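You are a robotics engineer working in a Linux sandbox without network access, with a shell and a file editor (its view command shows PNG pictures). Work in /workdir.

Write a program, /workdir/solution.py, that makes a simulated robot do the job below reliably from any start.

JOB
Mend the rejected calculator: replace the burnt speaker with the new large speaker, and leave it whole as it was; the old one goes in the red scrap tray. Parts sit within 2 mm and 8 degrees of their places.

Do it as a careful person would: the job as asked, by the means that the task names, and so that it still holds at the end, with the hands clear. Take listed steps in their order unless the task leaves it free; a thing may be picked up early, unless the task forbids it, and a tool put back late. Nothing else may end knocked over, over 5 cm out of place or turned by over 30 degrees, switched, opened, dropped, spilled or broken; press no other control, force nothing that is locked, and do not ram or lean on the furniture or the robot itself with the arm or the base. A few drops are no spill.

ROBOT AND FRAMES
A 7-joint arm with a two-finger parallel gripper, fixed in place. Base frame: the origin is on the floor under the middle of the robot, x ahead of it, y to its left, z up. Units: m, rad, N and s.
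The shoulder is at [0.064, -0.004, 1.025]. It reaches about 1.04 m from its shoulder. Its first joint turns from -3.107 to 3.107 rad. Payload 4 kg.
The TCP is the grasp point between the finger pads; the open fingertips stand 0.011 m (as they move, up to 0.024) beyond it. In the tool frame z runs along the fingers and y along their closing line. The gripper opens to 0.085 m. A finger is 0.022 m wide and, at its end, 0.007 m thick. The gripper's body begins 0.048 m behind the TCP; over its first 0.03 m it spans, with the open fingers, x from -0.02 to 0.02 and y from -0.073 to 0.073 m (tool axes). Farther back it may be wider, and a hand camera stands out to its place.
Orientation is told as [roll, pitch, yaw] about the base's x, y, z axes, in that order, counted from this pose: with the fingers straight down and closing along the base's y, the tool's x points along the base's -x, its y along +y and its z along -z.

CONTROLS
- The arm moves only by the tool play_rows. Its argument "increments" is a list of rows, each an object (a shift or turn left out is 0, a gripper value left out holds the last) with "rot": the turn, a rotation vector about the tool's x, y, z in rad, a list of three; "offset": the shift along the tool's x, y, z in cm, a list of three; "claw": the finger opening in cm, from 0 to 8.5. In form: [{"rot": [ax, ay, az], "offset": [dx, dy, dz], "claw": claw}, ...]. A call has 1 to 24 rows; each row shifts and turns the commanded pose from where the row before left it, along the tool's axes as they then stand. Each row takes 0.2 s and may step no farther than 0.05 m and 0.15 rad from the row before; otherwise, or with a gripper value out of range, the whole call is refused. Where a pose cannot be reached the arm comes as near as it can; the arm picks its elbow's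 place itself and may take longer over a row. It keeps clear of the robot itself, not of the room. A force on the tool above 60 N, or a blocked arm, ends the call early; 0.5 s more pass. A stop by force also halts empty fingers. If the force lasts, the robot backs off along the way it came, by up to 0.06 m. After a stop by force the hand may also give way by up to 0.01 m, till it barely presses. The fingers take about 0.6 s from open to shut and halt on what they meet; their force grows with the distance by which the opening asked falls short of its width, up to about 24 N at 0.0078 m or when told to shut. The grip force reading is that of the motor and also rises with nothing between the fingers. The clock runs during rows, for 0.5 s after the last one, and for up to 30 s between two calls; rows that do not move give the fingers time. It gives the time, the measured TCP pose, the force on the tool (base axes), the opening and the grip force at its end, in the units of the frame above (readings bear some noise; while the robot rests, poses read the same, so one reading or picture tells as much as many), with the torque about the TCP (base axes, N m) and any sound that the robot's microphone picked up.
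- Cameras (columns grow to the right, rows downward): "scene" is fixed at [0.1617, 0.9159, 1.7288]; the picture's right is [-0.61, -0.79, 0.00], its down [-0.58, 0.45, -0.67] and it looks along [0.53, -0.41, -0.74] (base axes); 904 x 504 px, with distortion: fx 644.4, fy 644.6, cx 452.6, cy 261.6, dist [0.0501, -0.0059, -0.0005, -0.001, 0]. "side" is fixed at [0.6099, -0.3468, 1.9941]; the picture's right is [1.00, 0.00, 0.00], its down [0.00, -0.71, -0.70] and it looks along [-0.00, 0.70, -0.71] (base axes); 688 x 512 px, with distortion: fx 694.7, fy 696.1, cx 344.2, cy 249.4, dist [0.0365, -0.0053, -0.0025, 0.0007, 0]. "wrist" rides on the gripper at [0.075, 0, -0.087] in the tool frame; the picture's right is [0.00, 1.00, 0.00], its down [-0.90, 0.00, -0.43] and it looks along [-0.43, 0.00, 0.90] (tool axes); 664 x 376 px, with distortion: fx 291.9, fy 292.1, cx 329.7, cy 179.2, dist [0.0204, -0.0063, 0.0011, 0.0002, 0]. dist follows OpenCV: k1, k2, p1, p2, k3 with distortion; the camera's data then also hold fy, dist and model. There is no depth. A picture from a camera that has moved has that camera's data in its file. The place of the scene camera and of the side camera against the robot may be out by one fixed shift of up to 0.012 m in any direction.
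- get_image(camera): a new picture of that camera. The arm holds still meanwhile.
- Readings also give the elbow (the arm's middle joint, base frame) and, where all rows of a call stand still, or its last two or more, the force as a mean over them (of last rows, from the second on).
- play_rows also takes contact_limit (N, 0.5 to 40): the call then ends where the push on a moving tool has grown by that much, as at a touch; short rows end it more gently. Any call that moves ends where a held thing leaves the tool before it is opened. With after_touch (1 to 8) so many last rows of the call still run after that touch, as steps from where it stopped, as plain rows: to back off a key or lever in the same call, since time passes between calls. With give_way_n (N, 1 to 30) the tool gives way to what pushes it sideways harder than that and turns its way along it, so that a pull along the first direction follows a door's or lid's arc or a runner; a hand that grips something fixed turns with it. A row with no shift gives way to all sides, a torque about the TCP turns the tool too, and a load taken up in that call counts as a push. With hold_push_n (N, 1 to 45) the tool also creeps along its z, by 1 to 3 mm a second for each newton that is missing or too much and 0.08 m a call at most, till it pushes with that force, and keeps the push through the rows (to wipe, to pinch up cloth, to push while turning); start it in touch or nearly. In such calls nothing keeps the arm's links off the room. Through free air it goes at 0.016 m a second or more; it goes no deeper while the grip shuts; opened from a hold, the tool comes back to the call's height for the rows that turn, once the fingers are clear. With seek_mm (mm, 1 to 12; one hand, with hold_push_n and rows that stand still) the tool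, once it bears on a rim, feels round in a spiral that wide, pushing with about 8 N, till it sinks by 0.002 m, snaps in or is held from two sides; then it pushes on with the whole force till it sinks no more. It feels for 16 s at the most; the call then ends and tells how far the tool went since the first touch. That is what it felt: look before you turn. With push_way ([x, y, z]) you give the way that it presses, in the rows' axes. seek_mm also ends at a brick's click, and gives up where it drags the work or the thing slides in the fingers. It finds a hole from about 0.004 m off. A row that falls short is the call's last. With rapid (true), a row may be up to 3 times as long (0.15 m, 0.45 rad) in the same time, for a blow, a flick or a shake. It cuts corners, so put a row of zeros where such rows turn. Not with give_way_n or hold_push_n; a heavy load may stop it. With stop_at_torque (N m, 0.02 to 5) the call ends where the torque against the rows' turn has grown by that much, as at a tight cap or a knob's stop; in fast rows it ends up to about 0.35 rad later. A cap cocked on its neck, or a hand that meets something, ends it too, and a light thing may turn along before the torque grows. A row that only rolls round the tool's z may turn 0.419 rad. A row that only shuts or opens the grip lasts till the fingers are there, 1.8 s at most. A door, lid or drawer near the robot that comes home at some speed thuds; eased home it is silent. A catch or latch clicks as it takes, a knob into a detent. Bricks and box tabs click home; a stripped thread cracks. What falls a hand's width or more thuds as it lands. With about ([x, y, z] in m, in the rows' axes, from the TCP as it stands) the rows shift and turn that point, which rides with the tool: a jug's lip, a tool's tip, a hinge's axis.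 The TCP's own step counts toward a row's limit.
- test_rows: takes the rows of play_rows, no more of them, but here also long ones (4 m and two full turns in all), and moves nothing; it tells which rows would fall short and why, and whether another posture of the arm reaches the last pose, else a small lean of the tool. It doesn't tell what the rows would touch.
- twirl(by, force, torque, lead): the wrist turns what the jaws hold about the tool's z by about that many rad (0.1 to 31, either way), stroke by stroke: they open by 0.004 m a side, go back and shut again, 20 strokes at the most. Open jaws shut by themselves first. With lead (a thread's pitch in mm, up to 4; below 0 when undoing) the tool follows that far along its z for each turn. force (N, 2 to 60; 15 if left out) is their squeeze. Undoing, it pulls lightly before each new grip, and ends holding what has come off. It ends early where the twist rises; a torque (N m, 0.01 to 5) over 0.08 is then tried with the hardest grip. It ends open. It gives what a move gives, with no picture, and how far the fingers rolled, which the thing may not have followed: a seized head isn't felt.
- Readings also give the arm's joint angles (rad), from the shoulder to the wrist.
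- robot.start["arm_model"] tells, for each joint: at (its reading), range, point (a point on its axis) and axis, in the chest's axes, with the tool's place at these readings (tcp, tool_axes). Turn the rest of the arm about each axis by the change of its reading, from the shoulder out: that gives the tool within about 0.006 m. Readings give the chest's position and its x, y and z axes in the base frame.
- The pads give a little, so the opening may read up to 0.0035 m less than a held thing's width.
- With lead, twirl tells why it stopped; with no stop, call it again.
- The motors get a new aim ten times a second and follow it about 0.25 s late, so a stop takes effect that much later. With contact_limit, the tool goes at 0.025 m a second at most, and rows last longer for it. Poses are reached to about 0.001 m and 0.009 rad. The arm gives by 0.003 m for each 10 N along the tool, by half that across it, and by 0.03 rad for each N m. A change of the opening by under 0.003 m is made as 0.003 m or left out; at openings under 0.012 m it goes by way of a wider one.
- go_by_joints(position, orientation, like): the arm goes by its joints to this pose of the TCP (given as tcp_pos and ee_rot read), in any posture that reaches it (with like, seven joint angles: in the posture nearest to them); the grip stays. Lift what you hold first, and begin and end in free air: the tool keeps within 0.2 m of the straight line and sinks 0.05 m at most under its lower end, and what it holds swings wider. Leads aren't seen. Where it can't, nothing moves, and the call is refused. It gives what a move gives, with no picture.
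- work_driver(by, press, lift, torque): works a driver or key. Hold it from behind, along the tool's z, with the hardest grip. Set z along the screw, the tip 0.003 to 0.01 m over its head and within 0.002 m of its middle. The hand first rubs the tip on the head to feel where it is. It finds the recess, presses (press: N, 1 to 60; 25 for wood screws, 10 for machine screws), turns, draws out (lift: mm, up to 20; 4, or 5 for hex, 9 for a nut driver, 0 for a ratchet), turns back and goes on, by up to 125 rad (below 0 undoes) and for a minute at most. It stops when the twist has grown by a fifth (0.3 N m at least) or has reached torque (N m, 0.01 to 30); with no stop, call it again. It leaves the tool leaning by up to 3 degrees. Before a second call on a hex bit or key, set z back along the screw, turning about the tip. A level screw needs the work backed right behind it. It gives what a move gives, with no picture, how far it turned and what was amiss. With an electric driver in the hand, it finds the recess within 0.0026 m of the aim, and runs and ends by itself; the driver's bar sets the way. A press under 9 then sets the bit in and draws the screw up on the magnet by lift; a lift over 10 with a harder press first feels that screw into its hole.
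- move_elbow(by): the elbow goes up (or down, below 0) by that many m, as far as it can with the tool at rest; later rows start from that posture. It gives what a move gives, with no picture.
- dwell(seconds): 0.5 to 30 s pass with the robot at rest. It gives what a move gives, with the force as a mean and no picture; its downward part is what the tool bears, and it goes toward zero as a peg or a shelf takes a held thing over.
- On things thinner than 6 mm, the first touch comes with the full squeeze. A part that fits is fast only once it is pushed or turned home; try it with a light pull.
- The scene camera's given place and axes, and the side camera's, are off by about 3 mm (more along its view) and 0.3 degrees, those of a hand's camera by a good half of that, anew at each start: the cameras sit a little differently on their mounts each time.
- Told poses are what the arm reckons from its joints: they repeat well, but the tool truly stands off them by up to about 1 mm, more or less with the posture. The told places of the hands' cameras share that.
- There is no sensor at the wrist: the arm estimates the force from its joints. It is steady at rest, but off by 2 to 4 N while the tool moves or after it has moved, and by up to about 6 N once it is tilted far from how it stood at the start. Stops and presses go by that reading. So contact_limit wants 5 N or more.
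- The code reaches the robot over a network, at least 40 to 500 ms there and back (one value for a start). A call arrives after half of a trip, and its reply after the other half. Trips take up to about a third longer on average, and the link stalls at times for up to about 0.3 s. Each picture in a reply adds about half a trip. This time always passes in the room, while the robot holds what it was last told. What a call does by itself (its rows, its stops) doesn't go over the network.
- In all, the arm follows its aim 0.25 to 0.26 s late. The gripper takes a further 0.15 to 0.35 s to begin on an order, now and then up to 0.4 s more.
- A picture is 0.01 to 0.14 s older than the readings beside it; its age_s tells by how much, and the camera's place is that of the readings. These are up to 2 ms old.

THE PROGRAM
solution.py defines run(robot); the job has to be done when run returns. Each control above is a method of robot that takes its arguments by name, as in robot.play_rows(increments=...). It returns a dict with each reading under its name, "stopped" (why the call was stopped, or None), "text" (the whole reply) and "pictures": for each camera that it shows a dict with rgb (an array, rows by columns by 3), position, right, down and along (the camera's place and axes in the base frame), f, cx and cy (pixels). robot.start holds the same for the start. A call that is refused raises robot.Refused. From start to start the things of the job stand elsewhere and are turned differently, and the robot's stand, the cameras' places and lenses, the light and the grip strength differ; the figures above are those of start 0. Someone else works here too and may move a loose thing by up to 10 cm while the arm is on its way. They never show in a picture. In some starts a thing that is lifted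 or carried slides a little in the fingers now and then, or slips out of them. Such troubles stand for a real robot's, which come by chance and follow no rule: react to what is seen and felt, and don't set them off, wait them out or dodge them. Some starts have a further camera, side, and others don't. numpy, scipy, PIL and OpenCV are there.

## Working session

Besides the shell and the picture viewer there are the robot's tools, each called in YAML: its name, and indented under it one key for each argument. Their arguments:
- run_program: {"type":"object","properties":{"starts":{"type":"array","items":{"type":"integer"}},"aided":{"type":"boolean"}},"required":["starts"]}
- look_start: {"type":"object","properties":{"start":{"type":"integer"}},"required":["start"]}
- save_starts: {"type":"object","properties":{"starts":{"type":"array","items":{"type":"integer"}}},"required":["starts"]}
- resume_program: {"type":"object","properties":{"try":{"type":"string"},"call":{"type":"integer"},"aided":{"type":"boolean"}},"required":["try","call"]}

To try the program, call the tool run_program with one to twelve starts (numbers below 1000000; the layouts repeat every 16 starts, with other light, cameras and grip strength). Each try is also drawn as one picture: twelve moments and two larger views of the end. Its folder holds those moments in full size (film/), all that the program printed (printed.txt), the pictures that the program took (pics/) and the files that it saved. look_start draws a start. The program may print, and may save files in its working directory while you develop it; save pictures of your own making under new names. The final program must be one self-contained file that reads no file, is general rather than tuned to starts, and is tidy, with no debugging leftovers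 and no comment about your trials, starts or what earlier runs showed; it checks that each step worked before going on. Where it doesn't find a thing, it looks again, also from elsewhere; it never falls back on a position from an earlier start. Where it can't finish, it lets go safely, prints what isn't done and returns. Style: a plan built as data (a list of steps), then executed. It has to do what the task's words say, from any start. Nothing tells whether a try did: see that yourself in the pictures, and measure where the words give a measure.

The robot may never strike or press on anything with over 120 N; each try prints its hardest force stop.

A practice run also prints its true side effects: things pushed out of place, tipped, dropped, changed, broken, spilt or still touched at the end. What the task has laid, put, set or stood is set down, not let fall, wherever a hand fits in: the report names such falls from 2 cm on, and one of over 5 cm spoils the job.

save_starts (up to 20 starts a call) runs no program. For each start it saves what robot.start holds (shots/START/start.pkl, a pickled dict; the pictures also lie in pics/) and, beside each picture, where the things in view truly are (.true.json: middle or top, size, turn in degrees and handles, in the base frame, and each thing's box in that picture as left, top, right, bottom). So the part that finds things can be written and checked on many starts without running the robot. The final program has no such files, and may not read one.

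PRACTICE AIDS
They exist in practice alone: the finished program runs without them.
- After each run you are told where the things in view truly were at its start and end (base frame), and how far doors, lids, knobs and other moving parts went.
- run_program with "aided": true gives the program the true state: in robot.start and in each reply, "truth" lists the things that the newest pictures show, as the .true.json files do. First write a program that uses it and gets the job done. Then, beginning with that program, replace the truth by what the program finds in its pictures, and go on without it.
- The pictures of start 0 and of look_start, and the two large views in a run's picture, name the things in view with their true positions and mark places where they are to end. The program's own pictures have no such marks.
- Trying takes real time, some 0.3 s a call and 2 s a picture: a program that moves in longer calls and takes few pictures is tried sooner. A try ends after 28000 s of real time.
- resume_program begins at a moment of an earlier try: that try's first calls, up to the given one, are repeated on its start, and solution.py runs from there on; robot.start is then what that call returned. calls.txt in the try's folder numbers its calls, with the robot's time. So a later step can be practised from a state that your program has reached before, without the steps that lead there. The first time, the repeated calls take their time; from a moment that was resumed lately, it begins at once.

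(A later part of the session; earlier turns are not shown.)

View /workdir/pics/z.png

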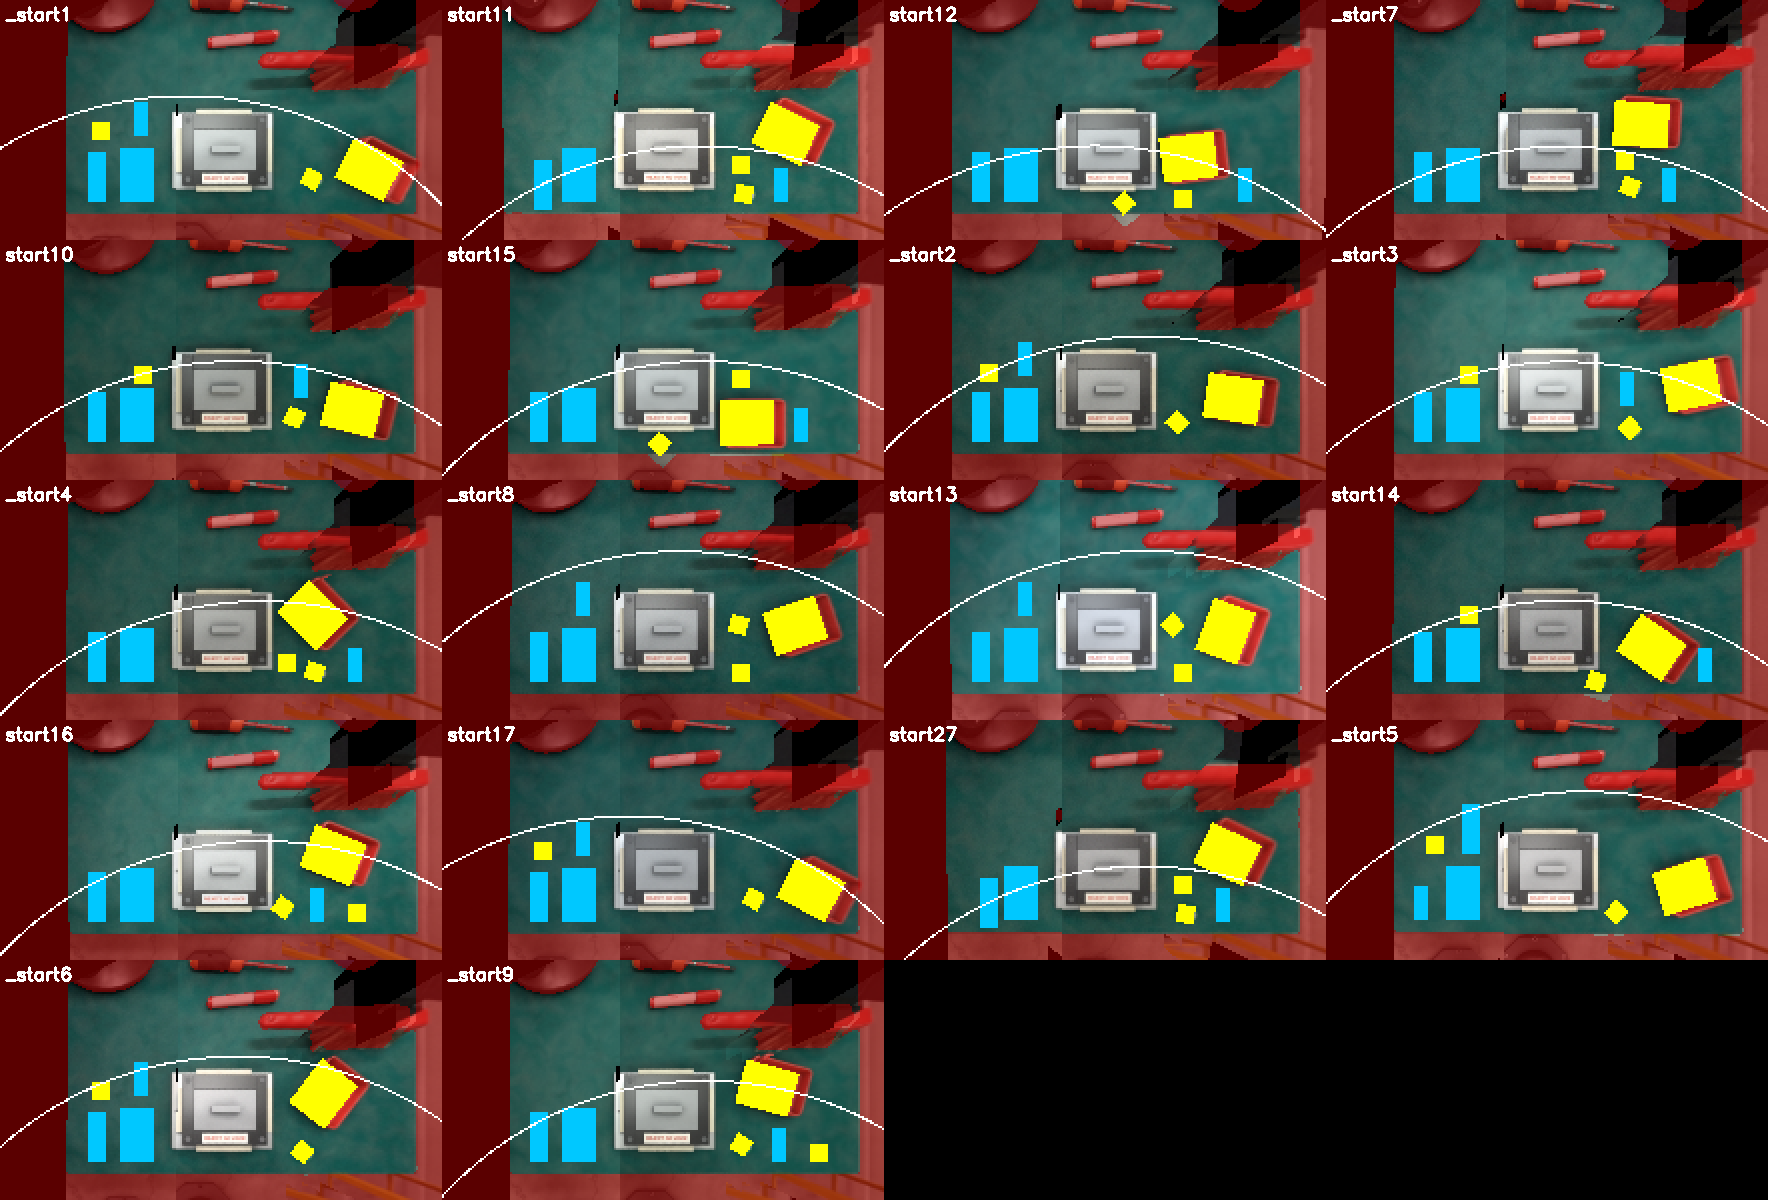

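```bash
cd /workdir; cat dev/build.sh; wc -l dev/p*.py dev/harness.py; cat dev/p1_geometry.py dev/p2_models.py dev/p3_vision.py
```

```text
#!/bin/bash
cd /workdir/dev; cat p[0-9]_*.py > ../solution.py
for f in "$@"; do cat $f >> ../solution.py; done
python3 -c "import ast;ast.parse(open('/workdir/solution.py').read())" && wc -l ../solution.py
  104 dev/p1_geometry.py
  169 dev/p2_models.py
  238 dev/p3_vision.py
   78 dev/p4_bench.py
  126 dev/p5_arm.py
  342 dev/p6_job.py
   49 dev/p7_plan.py
   78 dev/harness.py
 1184 total
"""Replace the burnt speaker of the rejected calculator with the new large one.

Things are found by fitting edge models of them to the pictures. Poses are 4x4 matrices in
the base frame unless a name says otherwise; lengths are in metres, angles in radians.
"""
from contextlib import suppress
from dataclasses import dataclass
from typing import Callable

import cv2
import numpy as np
from numpy.linalg import inv, norm
from scipy.spatial.transform import Rotation

MM = 0.001
DEG = np.pi / 180
UP = np.array([0.0, 0.0, 1.0])


class Unfinished(Exception):
    """The job cannot go on."""


class Retry(Exception):
    """A step has not worked, but may if it is begun again."""


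class Dropped(Retry):
    """A part has slipped out of the fingers at the given pose."""

    def __init__(self, part, pose):
        super().__init__(f"the {part.name} slipped out of the fingers")
        self.part, self.pose = part, pose


# ---------------------------------------------------------------- poses

def motion(shift=(0, 0, 0), turn=(0, 0, 0)):
    pose = np.eye(4)
    pose[:3, :3] = Rotation.from_rotvec(np.array(turn, float)).as_matrix()
    pose[:3, 3] = shift
    return pose


def upright(position, yaw):
    return motion(position, (0, 0, yaw))


def twisted(pose, twist):
    """The pose shifted and turned along its own axes."""
    return pose @ motion(twist[:3], twist[3:6])


def raised(pose, by):
    return motion(by * UP) @ pose


def at_height(pose, z):
    return raised(pose, z - pose[2, 3])


def carry(pose, points):
    return points @ pose[:3, :3].T + pose[:3, 3]


def yaw_of(pose):
    return np.arctan2(pose[1, 0] - pose[0, 1], pose[0, 0] + pose[1, 1])


def turn_of(pose):
    return Rotation.from_matrix(pose[:3, :3]).as_rotvec()


def spun(pose, angle):
    return pose @ upright((0, 0, 0), angle)


def lean_of(pose):
    """The turn about a level axis that is left once the yaw is taken out."""
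    return turn_of(spun(pose, -yaw_of(pose)))


def spun_towards(pose, yaw, period):
    """Of the poses that lie whole periods apart, the one nearest to the yaw."""
    return spun(pose, period * round(wrapped(yaw - yaw_of(pose)) / period))


def tipped(pose, turn):
    """The pose turned where it stands, about the base's axes."""
    return motion(pose[:3, 3], turn) @ motion(turn=turn_of(pose))


def flat_distance(a, b):
    return np.hypot(*(a[:2, 3] - b[:2, 3]))


def distance(a, b):
    return norm(a[:3, 3] - b[:3, 3])


def wrapped(angle, period=2 * np.pi):
    return (angle + period / 2) % period - period / 2


# ---------------------------------------------------------------- what the things look like

# Colour channels in which the inside of an outline is brighter than its outside.
LIGHT = np.array([1, 1, 1]) / 3
DARK = -LIGHT
GREEN = np.array([-0.2, 1.0, -0.8])
RED = np.array([1.0, -1, 0])
BROWN = np.array([1.0, -0.3, -0.7])
SILVER = np.array([0.6, -0.2, 0.4])

# Ranges of (red - green) / (red + green).
GREENISH, GREYISH, BROWNISH, REDDISH, ANY_TINT = (-1, -0.03), (-0.1, 0.1), (0.12, 0.4), (0.3, 1), (-1, 1)

# Plates that stand in for the gripper's outline (tool frame): x, z from, z to, and y from and
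# to, counted outwards from a finger's pad.
GRIPPER_SHAPE = np.array([
    (12, -18, 25, -1, 9), (0, -18, 25, -1, 9), (-12, -18, 25, -1, 9),
    (6, -22, 10, 0, 16), (0, -22, 10, 0, 16),
    (12, -80, -15, -2, 22), (10, -80, -27, -2, 44), (10, -80, -36, -2, 90),
    (20, -200, -56, -80, 80)]) * MM


def box(length, width, z, channel, centre=(0, 0), step=2.5, facing=UP):
    """Edge samples round a level rectangle (mm): rows of point, inward, channel and facing.

    A sample can be seen from the side that its facing points to."""
    rows = []
    for inward, depth, side in (((1, 0), length, width), ((-1, 0), length, width),
                                ((0, 1), width, length), ((0, -1), width, length)):
        inward = np.array(inward)
        count = max(1, round(side / step))
        for along in ((np.arange(count) + 0.5) / count - 0.5) * side:
            point = centre - depth / 2 * inward + along * inward[::-1]
            rows.append([*point, z, *inward, 0, *channel, *facing])
    return np.array(rows)


def ring(diameter, z, channel, centre=(0, 0), step=2.0):
    angles = np.linspace(0, 2 * np.pi, round(np.pi * diameter / step), endpoint=False)
    return np.array([[*(centre + diameter / 2 * out), z, *-out, 0, *channel, *UP]
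                     for out in np.stack([np.cos(angles), np.sin(angles)], 1)])


def turned(outline, angle):
    rows = outline.reshape(-1, 4, 3).copy()
    rows[:, (0, 1, 3)] = carry(upright((0, 0, 0), angle), rows[:, (0, 1, 3)])
    return rows.reshape(-1, 12)


def speaker_windows(channel):
    """The eight windows in a speaker's flange; the magnet hides those behind it."""
    window = box(4.5, 4.5, 4, channel, (13.3, 0), step=4, facing=(10, 0, 4.5))
    return [turned(window, k * np.pi / 4) for k in range(8)]


def burnt_cross():
    arm = box(6, 3, 14, RED, (4.7, 0), step=2)
    arm = arm[arm[:, 3] <= 0]
    return [turned(arm, (k + 0.5) * np.pi / 2) for k in range(4)]


def case_outline():
    """Along the fixture's walls the rim only counts where it hides the gap between the two."""
    rows = box(150.2, 125.2, 0, DARK, step=3)
    walled = np.abs(rows[:, :2]).min(axis=1) < 49
    rows[walled, 9:] = rows[walled, 3:6] - 0.1 * UP
    return rows


def tray_outline():
    """The rim without its rounded corners."""
    rows = box(111, 91, 25, RED, step=4)
    return rows[(np.abs(rows[:, :2]) < (46, 36)).any(axis=1)]


class Model:
    """The edges of a thing that looks the same again after a turn by `period`.

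    `tint` is the range of its redness just inside the first outline."""

    def __init__(self, period, tint, *outlines):
        points, self.inward, self.channels, self.facing = np.split(np.concatenate(outlines), 4, axis=1)
        self.points = points * MM
        self.tangents = np.cross(UP, self.inward)
        self.period, self.tint = period, tint
        self.surface = (self.points + 2 * MM * self.inward)[:len(outlines[0])]
        self.radius = np.hypot(*self.points[:, :2].T).max()

    def faces(self, eye):
        return np.sum((eye - self.points) * self.facing, axis=1) > 0

    def layers(self):
        """The samples grouped by height and channel."""
        keys = np.column_stack([np.round(self.points[:, 2] / (2 * MM)), self.channels])
        return [np.all(keys == key, axis=1) for key in np.unique(keys, axis=0)]


@dataclass(eq=False)
class Thing:
    """Something on the bench; its pose is that of the middle of its foot."""
    name: str
    size: tuple
    model: Model

    @property
    def room(self):
        return np.array(self.size[:2])


@dataclass(eq=False)
class Part(Thing):
    depth: float        # of its seat below the top of the case
    entry: float        # height over the seat at which it meets its pins or rim
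    latched: bool
    grip_width: float
    grip_height: float  # of the fingertips over its foot
    fine_model: Model = None

    @property
    def opening(self):
        return self.grip_width + 0.011

    @property
    def room(self):
        """Its outline together with the open fingers."""
        return np.maximum(self.size[:2], (0, self.opening + 0.018))

    @property
    def is_round(self):
        return self.size[0] == self.size[1]


# The case's pose is that of the middle of its top, with the reject label towards -y.
CASE_EDGES = [case_outline(), box(80, 17, 0.6, LIGHT, (0, -50), step=2)]
CASE = Model(2 * np.pi, ANY_TINT, *CASE_EDGES)
SHUT_CASE = Model(2 * np.pi, ANY_TINT, *CASE_EDGES, box(108.8, 70.8, -0.1, LIGHT, step=3))
CASE_HEIGHT = 0.040      # over the bench, in its fixture
FIXTURE_SIZE = (0.210, 0.165)
TRAY_FLOOR = 0.004

RETAINER_HOLES = [ring(5, 10.7, DARK, (x, 0), step=1) for x in (-28.5, 28.5)]

TRAY = Thing("scrap tray", (0.110, 0.090, 0.025), Model(np.pi, REDDISH, tray_outline()))
HATCH = Part(
    "hatch", (0.109, 0.071, 0.016),
    Model(np.pi, GREYISH, box(108.8, 70.8, 3.9, LIGHT), box(49, 11, 16, LIGHT, step=6)),
    depth=0.004, entry=0.004, latched=True, grip_width=0.012, grip_height=0.0048)
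BOARD = Part(
    "voice board", (0.098, 0.036, 0.010),
    Model(np.pi, GREENISH, box(97.9, 35.6, 2.2, GREEN), box(31.8, 15.6, 10, SILVER, step=4),
          *(box(3.1, 3.9, 2.6, BROWN, (x, y), step=4) for x in range(-30, 31, 6) for y in (-14.1, 14.1)),
          *(box(10.6, 8.4, 3, -GREEN, (x, 0), step=4) for x in (-27, 27)),
          *(ring(5.3, 2.5, -GREEN, (x, 0)) for x in (-43.1, 43.1))),
    depth=0.014, entry=0.008, latched=True, grip_width=0.016, grip_height=0.0038)
RETAINER = Part(
    "retainer", (0.068, 0.028, 0.010),
    Model(np.pi, GREYISH, box(68.1, 27.8, 10.3, LIGHT, step=2), ring(20.2, 10.5, DARK), *RETAINER_HOLES),
    depth=0.026, entry=0.010, latched=True, grip_width=0.028, grip_height=0.0018,
    fine_model=Model(np.pi, ANY_TINT, *RETAINER_HOLES))
BURNT_SPEAKER = Part(
    "burnt speaker", (0.036, 0.036, 0.014),
    Model(np.pi / 2, BROWNISH, ring(17.8, 14, BROWN, step=1.5), *burnt_cross(), *speaker_windows(DARK)),
    depth=0.030, entry=0.005, latched=False, grip_width=0.018, grip_height=0.0048)
NEW_SPEAKER = Part(
    "new speaker", (0.036, 0.036, 0.014),
    Model(np.pi / 4, GREENISH, ring(35.8, 4, GREEN), ring(17.6, 14, SILVER), *speaker_windows(-GREEN)),
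    depth=0.030, entry=0.005, latched=False, grip_width=0.018, grip_height=0.0048)


# ---------------------------------------------------------------- pictures

GAMMA = 2.2             # edges are located in linear light, where blur does not shift them
FAINT_EDGE = 3.0        # grey levels per pixel

# How far a thing is likely to be from a guess, along and about its own axes.
LEVEL = (0.005, 0.005, 1e-5, 1e-4, 1e-4, 0.2)
ANY_HEIGHT = (0.02, 0.02, 0.03, 1e-4, 1e-4, 0.1)
ASKEW = (0.005, 0.005, 0.01, 0.2, 0.2, 0.2)
IN_FIXTURE = (0.002, 0.002, 0.002, 1e-4, 1e-4, 0.02)
IN_FINGERS = (0.004, 0.001, 0.004, 0.002, 0.1, 0.02)


@dataclass
class Sighting:
    pose: np.ndarray
    match: float        # share of the visible edges that lie where the model has them
    seen: float         # share of the model's edges that are in view

    @property
    def score(self):
        return self.match * min(1.0, self.seen / 0.5)

    @property
    def plausible(self):
        return self.score > 0.5

    @property
    def sure(self):
        return self.score > 0.68


class View:
    """One picture with its camera's pose; for the hand camera also the tool's, and its opening."""

    def __init__(self, picture, camera, tool=None, opening=0.0):
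        self.rgb = cv2.GaussianBlur((picture["rgb"] / np.float32(255)) ** GAMMA, (0, 0), 0.7)
        self.focal = np.array([picture["f"], picture.get("fy", picture["f"])])
        self.centre = np.array([picture["cx"], picture["cy"]])
        self.distortion = picture.get("dist", (0, 0, 0, 0, 0))
        self.camera, self.tool, self.opening = camera, tool, opening

    def pixels(self, local):
        """Pixels of points given in the camera's axes."""
        k1, k2, p1, p2, k3 = self.distortion
        depth = np.maximum(local[..., 2], 1e-4)
        x, y = (np.clip(local[..., i] / depth, -1.6, 1.6) for i in (0, 1))
        r2 = x * x + y * y
        gain = 1 + r2 * (k1 + r2 * (k2 + r2 * k3))
        bent = np.stack([x * gain + 2 * p1 * x * y + p2 * (r2 + 2 * x * x),
                         y * gain + 2 * p2 * x * y + p1 * (r2 + 2 * y * y)], -1)
        return bent * self.focal + self.centre

    def shows(self, local, pixels):
        """Which points lie within the picture and not behind the gripper."""
        size = np.array(self.rgb.shape[1::-1])
        shown = (local[..., 2] > 0.02) & np.all((pixels > 3) & (pixels < size - 4), axis=-1)
        if self.tool is not None:
            to_tool = inv(self.tool) @ self.camera
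            shown &= ~behind_gripper(to_tool[:3, 3], carry(to_tool, local), self.opening)
        return shown

    def colours(self, pixels):
        flat = pixels.reshape(len(pixels), -1, 2).astype(np.float32)
        found = cv2.remap(self.rgb, flat, None, cv2.INTER_LINEAR, borderMode=cv2.BORDER_REPLICATE)
        return found.reshape(pixels.shape[:-1] + (3,))

    def sample(self, points):
        """The colours at points of the base frame, and which of them are in view."""
        local = carry(inv(self.camera), points)
        pixels = self.pixels(local)
        return 255 * self.colours(pixels) ** (1 / GAMMA), self.shows(local, pixels)

    def edges(self, model, placing, reach):
        """Search across each model edge, `reach` pixels to either side, for the picture's edge.

        Returns which samples are in view, and for each the edge's pixel, normal and strength."""
        local = carry(placing, model.points)
        pixels = self.pixels(local)
        tangent = self.pixels(carry(placing, model.points + 0.2 * MM * model.tangents)) - pixels
        inward = self.pixels(carry(placing, model.points + 0.2 * MM * model.inward)) - pixels
        tangent /= norm(tangent, axis=1, keepdims=True) + 1e-9
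        normal = tangent[:, ::-1] * (1, -1)
        normal *= np.sign(np.sum(normal * inward, axis=1, keepdims=True))
        shown = self.shows(local, pixels) & model.faces(inv(placing)[:3, 3])

        steps = np.arange(-reach - 1, reach + 1.01, 0.5)
        grid = (pixels[:, None, None] + steps[None, :, None, None] * normal[:, None, None]
                + np.array([-1.0, 0, 1])[None, None, :, None] * tangent[:, None, None])
        colours = self.colours(grid).mean(axis=2)
        to_grey_levels = 255 / GAMMA * (colours.mean(axis=(1, 2)) + 0.004) ** (1 / GAMMA - 1)
        profile = np.einsum("nsc,nc,n->ns", colours, model.channels, to_grey_levels)
        slope, steps = profile[:, 2:] - profile[:, :-2], steps[1:-1]
        left, mid, right = slope[:, :-2], slope[:, 1:-1], slope[:, 2:]
        peaks = np.where((mid >= left) & (mid > right), np.maximum(mid, 0), 0)
        best = np.argmax(peaks * np.exp(-0.5 * (steps[1:-1] / reach) ** 2), axis=1)
        left, mid, right, peak = (a[np.arange(len(best)), best] for a in (left, mid, right, peaks))
        offset = steps[1:-1][best] + 0.25 * (right - left) / np.maximum(2 * mid - left - right, 1e-6)
        strength = shown * peak ** 2 / (peak ** 2 + FAINT_EDGE ** 2)
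        return shown, pixels + np.where(peak > 0, offset, 0)[:, None] * normal, normal, strength


def camera_pose(picture):
    pose = motion(picture["position"])
    axes = np.array([picture["right"], picture["down"], picture["along"]]).T
    pose[:3, :3] = Rotation.from_matrix(axes).as_matrix()
    return pose


def behind_gripper(eye, points, opening):
    """Which points (tool frame) the fingers, their links or the palm hide from the eye."""
    hidden = np.zeros(points.shape[:-1], bool)
    for x, near, far, inner, outer in GRIPPER_SHAPE:
        with np.errstate(divide="ignore", invalid="ignore"):
            share = (x - eye[0]) / (points[..., 0] - eye[0])
            y = np.abs(eye[1] + share * (points[..., 1] - eye[1])) - opening / 2
            z = eye[2] + share * (points[..., 2] - eye[2])
        hidden |= (share > 0) & (share < 1.02) & (z > near) & (z < far) & (y > inner) & (y < outer)
    return hidden


def adjust(model, views, placing, spread, reaches):
    """Find the parameters for which placing(parameters, view) lays the model on its edges.

    `spread` tells how far each parameter is likely to be from zero."""
    spread = np.array(spread, float)
    values = np.zeros(len(spread))
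    for reach in reaches:
        found = [view.edges(model, placing(values, view), reach) for view in views]
        strength = np.concatenate([edges[3] for edges in found])

        def gaps(trial):
            return np.concatenate([
                np.sum((view.pixels(carry(placing(trial, view), model.points)) - pixels) * normal, axis=1)
                for view, (_, pixels, normal, _) in zip(views, found)])

        gap = gaps(values)
        slopes = np.stack([(gaps(values + step) - gap) / 1e-5 for step in 1e-5 * np.eye(len(values))], 1)
        step = np.zeros(len(values))
        for width in (reach, reach / 2, reach / 3, reach / 3):
            weight = strength / (1 + ((gap + slopes @ step) / width) ** 2) ** 2
            step = -np.linalg.solve(slopes.T * weight @ slopes + np.diag(spread ** -2),
                                    slopes.T * weight @ gap + values * spread ** -2)
        values += step
    shown = np.concatenate([edges[0] for edges in found])
    match = np.sum(strength * (np.abs(gaps(values)) < 1.0)) / max(shown.sum(), 1)
    return values, match, shown.mean()


def has_tint(model, view, pose):
    colours, shown = view.sample(carry(pose, model.surface))
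    red, green, _ = colours[shown].T
    return shown.any() and model.tint[0] <= np.median((red - green) / (red + green + 1)) <= model.tint[1]


def fit(model, view, guess, spread, reaches=(8, 6, 4, 3, 2, 2)):
    """Refine a guessed pose against a view."""
    to_camera = inv(view.camera)
    twist, match, seen = adjust(model, [view], lambda trial, _: to_camera @ twisted(guess, trial), spread, reaches)
    pose = twisted(guess, twist)
    return Sighting(pose, match * has_tint(model, view, pose), seen)


def best_of(sightings, margin=0.0):
    """The best sighting; the first one unless another beats it by the margin."""
    best = max(sightings, key=lambda sighting: sighting.score)
    return best if best.score > sightings[0].score + margin else sightings[0]


def settle(model, view, guess, supports):
    """Fit a thing as resting level at one of the heights, unless it clearly lies otherwise."""
    def resting(pose):
        z = min(supports, key=lambda support: abs(support - pose[2, 3]))
        eye, ray = view.camera[:3, 3], pose[:3, 3] - view.camera[:3, 3]
        return fit(model, view, upright(eye + ray * (z - eye[2]) / ray[2], yaw_of(pose)), LEVEL, (5, 4, 3, 2, 2))

    askew = fit(model, view, guess, ASKEW)
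    return best_of([best_of([resting(guess), resting(askew.pose)]), askew], margin=0.1)


def edge_field(view, points, channel):
    """The direction of the picture's edges on a grid of points, faint edges counting less."""
    colours, shown = view.sample(points)
    grey = cv2.GaussianBlur((colours @ channel).astype(np.float32), (0, 0), 0.8)
    field = np.dstack([cv2.Sobel(grey, -1, 1, 0), cv2.Sobel(grey, -1, 0, 1)]) / 8
    field /= norm(field, axis=2, keepdims=True) + FAINT_EDGE
    return field * cv2.erode(shown.astype(np.uint8), np.ones((3, 3)))[..., None]


def candidates(model, view, centre, span, z, count=3):
    """The likeliest upright poses at height z within `span` of the centre, with their scores."""
    cell = max(model.radius / 22, 1.2 * MM)
    rim = int(model.radius / cell) + 2
    ticks = cell * np.arange(-int(span / cell) - rim, int(span / cell) + rim + 1)
    grid = np.dstack([*np.meshgrid(ticks + centre[0], ticks + centre[1]), np.zeros((len(ticks),) * 2)])
    yaws = np.linspace(0, model.period, int(model.period * model.radius / (2 * cell)) + 1, endpoint=False)
    scores = np.zeros((len(yaws),) + (len(ticks) - 2 * rim,) * 2, np.float32)
    for layer in model.layers():
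        points, inward = model.points[layer], model.inward[layer]
        field = edge_field(view, grid + (z + points[:, 2].mean()) * UP, model.channels[layer][0])
        for score, yaw in zip(scores, yaws):
            turn = upright((0, 0, 0), yaw)
            columns, rows, _ = np.round(carry(turn, points) / cell).astype(int).T + rim
            template = np.zeros((2 * rim + 1, 2 * rim + 1, 2), np.float32)
            np.add.at(template, (rows, columns), carry(turn, inward)[:, :2] / len(model.points))
            score += cv2.matchTemplate(field, template, cv2.TM_CCORR)
    best, found = scores.max(axis=0), []
    for _ in range(count):
        row, column = np.unravel_index(best.argmax(), best.shape)
        yaw = yaws[scores[:, row, column].argmax()]
        found.append((best[row, column], upright(grid[row + rim, column + rim] + z * UP, yaw)))
        cv2.circle(best, (int(column), int(row)), rim // 2, -1, cv2.FILLED)
    return found


def find(model, view, centre, span, supports):
    """The best sighting of a thing within `span` of the centre."""
    found = [candidate for z in supports for candidate in candidates(model, view, centre, span, z)]
    found.sort(key=lambda candidate: -candidate[0])
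    return best_of([settle(model, view, pose, supports) for _, pose in found[:5]])


def find_shut_case(view, centre, span, z):
    return best_of([fit(SHUT_CASE, view, pose, ANY_HEIGHT) for _, pose in candidates(SHUT_CASE, view, centre, span, z)])


def fit_in_fingers(part, view, guess):
    """A held part can slide along the pads and pitch between them."""
    slides = [(x, 0, z, 0, 0, 0) for x in (0, -0.004, 0.004) for z in (0, -0.005)]
    slides += [(0, 0, -0.002, 0, pitch, 0) for pitch in (-0.2, 0.2)]
    sighting = best_of([fit(part.model, view, twisted(guess, slide), IN_FINGERS) for slide in slides], margin=0.03)
    if part.fine_model is not None:
        fine = fit(part.fine_model, view, sighting.pose, IN_FINGERS, (3, 3, 2, 2))
        if fine.plausible:
            sighting.pose = fine.pose
    return sighting
```

```bash
cd /workdir; cat dev/p4_bench.py dev/p5_arm.py
```

```text
# ---------------------------------------------------------------- the bench

class Bench:
    """A map of what is not bare mat round the calculator."""

    CELL = 0.004

    def __init__(self, case, views, places):
        self.frame = raised(case, -CASE_HEIGHT)
        ticks = self.CELL * np.arange(-110, 111)
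        self.points = carry(self.frame, np.dstack([*np.meshgrid(ticks, ticks), np.zeros((len(ticks),) * 2)]))
        self.fixture = self.area(self.frame, FIXTURE_SIZE)
        known = self.area(self.frame, np.add(FIXTURE_SIZE, 0.03))
        surround = self.area(self.frame, np.add(FIXTURE_SIZE, 0.08)) & ~known
        for thing, pose in places.items():
            known |= self.area(pose, thing.room + 0.016 + thing.size[2])
        bare = self.like_the_mat(views, surround) | known
        self.clutter = cv2.medianBlur((~bare).astype(np.uint8), 3) > 0

    def like_the_mat(self, views, surround):
        """The cells that some view shows in the hue of the mat round the fixture."""
        tints = []
        for view in views:
            colours, shown = view.sample(self.points)
            red, green, blue = np.moveaxis(colours, 2, 0)
            tints.append(shown * ((red - green) + 1j * ((red + green) / 2 - blue)) / (colours.mean(axis=2) + 10))
        tints = np.array(tints)
        samples = tints[(tints != 0) & surround]
        likeness = tints / (np.median(samples.real) + 1j * np.median(samples.imag))
        return np.any((np.abs(np.angle(likeness)) < 20 * DEG) & (np.abs(likeness) > 0.3), axis=0)

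    def area(self, pose, size):
        """The cells under a rectangle round the pose."""
        local = carry(inv(upright(pose[:3, 3], yaw_of(pose))), self.points)
        return np.all(np.abs(local[..., :2]) < np.divide(size, 2), axis=2)

    def hand_area(self, hand):
        """The cells under the gripper's body and the camera."""
        return self.area(hand, (0.05, 0.15)) | self.area(hand @ motion((-0.07, 0, 0)), (0.09, 0.09))

    def taken(self, places):
        return np.any([self.clutter, self.fixture, *(self.area(pose, thing.room) for thing, pose in places.items())],
                      axis=0)

    def block(self, pose, size):
        self.clutter |= self.area(pose, size)

    def crowding(self, hand, opening, places):
        """How much stands in the way of the fingers and, less so, of the hand above them."""
        def share(layer, area):
            return layer[area].mean() if area.any() else 1.0

        return (5 * share(self.taken(places), self.area(hand, (0.028, opening + 0.028)))
                + share(self.clutter, self.hand_area(hand)))

    def free_spot(self, part, places, shoulder, reach):
        """A place for the part: near the calculator and the robot, away from the tray, with room for the hand."""
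        def overlap(layer, area):
            return cv2.filter2D(layer.astype(np.float32), -1, (area / area.sum()).astype(np.float32))

        def away_from(point):
            return norm((self.points - point)[..., :2], axis=2)

        taken = self.taken(places)
        remoteness = away_from(self.frame[:3, 3]) + away_from(shoulder) - 0.6 * away_from(places[TRAY][:3, 3])
        options = []
        for turn, surcharge in ((-np.pi / 2, 0), (0, 0.05)):
            pose = spun(self.frame, turn)
            cost = (remoteness + surcharge + 0.7 * overlap(taken, self.area(pose, part.room + 0.05))
                    + overlap(self.clutter, self.hand_area(pose)))
            cost[(away_from(shoulder) > reach) | (overlap(taken, self.area(pose, part.room + 0.014)) > 1e-4)] = np.inf
            options.append((cost.min(), upright(self.points.reshape(-1, 3)[cost.argmin()], yaw_of(pose))))
        cost, spot = min(options, key=lambda option: option[0])
        if np.isinf(cost):
            raise Unfinished(f"there is no free place for the {part.name}")
        return spot


# ---------------------------------------------------------------- the arm

# The hand's frame lies between the fingertips, with z up when they point down and the camera
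# towards -x. The same matrix leads from the tool's frame to it and back.
TIP = 0.0237
HAND = motion((0, 0, TIP), (0, np.pi, 0))

SHOULDER = np.array([0.06, 0.0, 0.0])   # from the chest
ARM_LENGTH = 0.728                      # from the shoulder to the wrist, nearly stretched
HAND_LENGTH = 0.333                     # from the wrist to the fingertips
UPRIGHT_REACH = 0.712
WRIST_LIMIT = 2.75
WIDE_OPEN = 0.085
ROW_TURN = 0.14
ROWS_PER_CALL = 24


class Arm:
    """Moves the hand, and keeps track of what it holds and of what has been heard."""

    def __init__(self, robot):
        self.robot = robot
        self.reading = robot.start
        self.shoulder = robot.start["chest position"] + np.array(robot.start["chest axes"]).T @ SHOULDER
        self.aim = self.pose
        self.told_mount = inv(self.pose @ HAND) @ camera_pose(robot.start["pictures"]["wrist"])
        self.mount = self.told_mount
        self.part = None
        self.held = None        # the part's pose in the hand's frame
        self.sounds = ""

    @property
    def pose(self):
        turn = Rotation.from_euler("xyz", self.reading["ee_rot"]).as_rotvec()
        return motion(self.reading["tcp_pos"], turn) @ motion(-TIP * UP)

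    @property
    def lag(self):
        """How far the hand is held back above its aim; it pushes with about 1.4 N a millimetre."""
        return self.pose[2, 3] - self.aim[2, 3]

    def view(self, name, picture):
        if name != "wrist":
            return View(picture, camera_pose(picture))
        tool = camera_pose(picture) @ inv(self.told_mount)
        return View(picture, tool @ self.mount, tool, self.reading["opening"])

    def look(self, name="wrist"):
        return self.view(name, self.robot.get_image(camera=name)["pictures"][name])

    def bearing(self, pose):
        x, y, _ = pose[:3, 3] - self.shoulder
        return np.arctan2(y, x)

    def wrist_angle(self, hand):
        """About where the last joint stands with the hand in this pose."""
        return wrapped(np.pi + yaw_of(hand) - self.bearing(hand))

    def within_reach(self, hand):
        """The pose, with the fingers leaning outwards if the arm is too short for it as it is."""
        bearing = self.bearing(hand)
        for lean in np.arange(0, 45) * DEG:
            leaning = tipped(hand, lean * np.array([np.sin(bearing), -np.cos(bearing), 0]))
            if norm(carry(leaning, HAND_LENGTH * UP) - self.shoulder) < ARM_LENGTH:
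                return leaning
        raise Unfinished("a place is out of the arm's reach")

    def jump(self, target):
        """Go by the joints, into the elbow-up posture that all other moves count on."""
        target = self.within_reach(target)
        reading = self.robot.go_by_joints(
            position=carry(target, TIP * UP).tolist(),
            orientation=Rotation.from_matrix(target[:3, :3]).as_euler("xyz").tolist(),
            like=[self.bearing(target), 0.7, 0, 0.9, 0, 1.4, self.wrist_angle(target)])
        self.note(reading, target)

    def move(self, target, step=0.04, pause=0):
        """Go in a straight line, turning the way that the last joint allows."""
        start, target = self.aim, self.within_reach(target)
        shift, lean = target[:3, 3] - start[:3, 3], lean_of(target) - lean_of(start)
        spin = self.wrist_angle(target) - self.wrist_angle(start) + wrapped(self.bearing(target) - self.bearing(start))
        count = max(1, int(np.ceil(max(norm(shift) / step, (abs(spin) + norm(lean)) / ROW_TURN) - 1e-6)))
        way = [tipped(upright(start[:3, 3] + share * shift, yaw_of(start) + share * spin), lean_of(start) + share * lean)
               for share in np.linspace(0, 1, count + 1)] + [target] * pause
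        steps = [inv(before @ HAND) @ after @ HAND for before, after in zip(way, way[1:])]
        rows = [{"rot": turn_of(row).tolist(), "offset": (100 * row[:3, 3]).tolist()} for row in steps]
        for first in range(0, len(rows), ROWS_PER_CALL):
            batch = rows[first:first + ROWS_PER_CALL]
            self.note(self.robot.play_rows(increments=batch), way[first + len(batch)])

    def note(self, reading, aim):
        """Take in a call's reply, and complain if the call has not gone as asked."""
        self.reading, self.aim = reading, aim
        self.sounds += str(reading.get("heard", ""))
        halt = reading["stopped"] or next((key for key in reading if key.startswith("out of reach")), None)
        if halt:
            self.aim = self.pose
        if self.part is not None and reading["opening"] < self.part.grip_width - 0.005:
            part, self.part = self.part, None
            raise Dropped(part, self.pose @ self.held)
        if halt:
            raise Retry(halt)

    def sink(self, z, lag=0.002):
        """Go down until the hand bears on something near height z; tells how much higher that is."""
        while self.lag < lag and self.aim[2, 3] > z - lag - 0.010:
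            self.move(raised(self.aim, -0.006), step=0.003)
        return self.pose[2, 3] - z

    def relax(self):
        """Take the push off whatever the hand bears on."""
        self.move(at_height(self.aim, self.pose[2, 3] - 0.0005), step=0.01)

    def set_fingers(self, opening):
        self.part = None
        if abs(self.reading["opening"] - opening) > 0.002:
            self.note(self.robot.play_rows(increments=[{"claw": 100 * opening}]), self.aim)

    def shut_on(self, part, pose):
        self.set_fingers(0.0)
        if not -0.0035 < self.reading["opening"] - part.grip_width < 0.002:
            raise Retry(f"the fingers did not close on the {part.name}")
        held = inv(self.aim) @ pose
        self.part, self.held = part, motion(held[:3, 3] * (1, 0, 1), lean_of(held) * (0, 1, 0))
```

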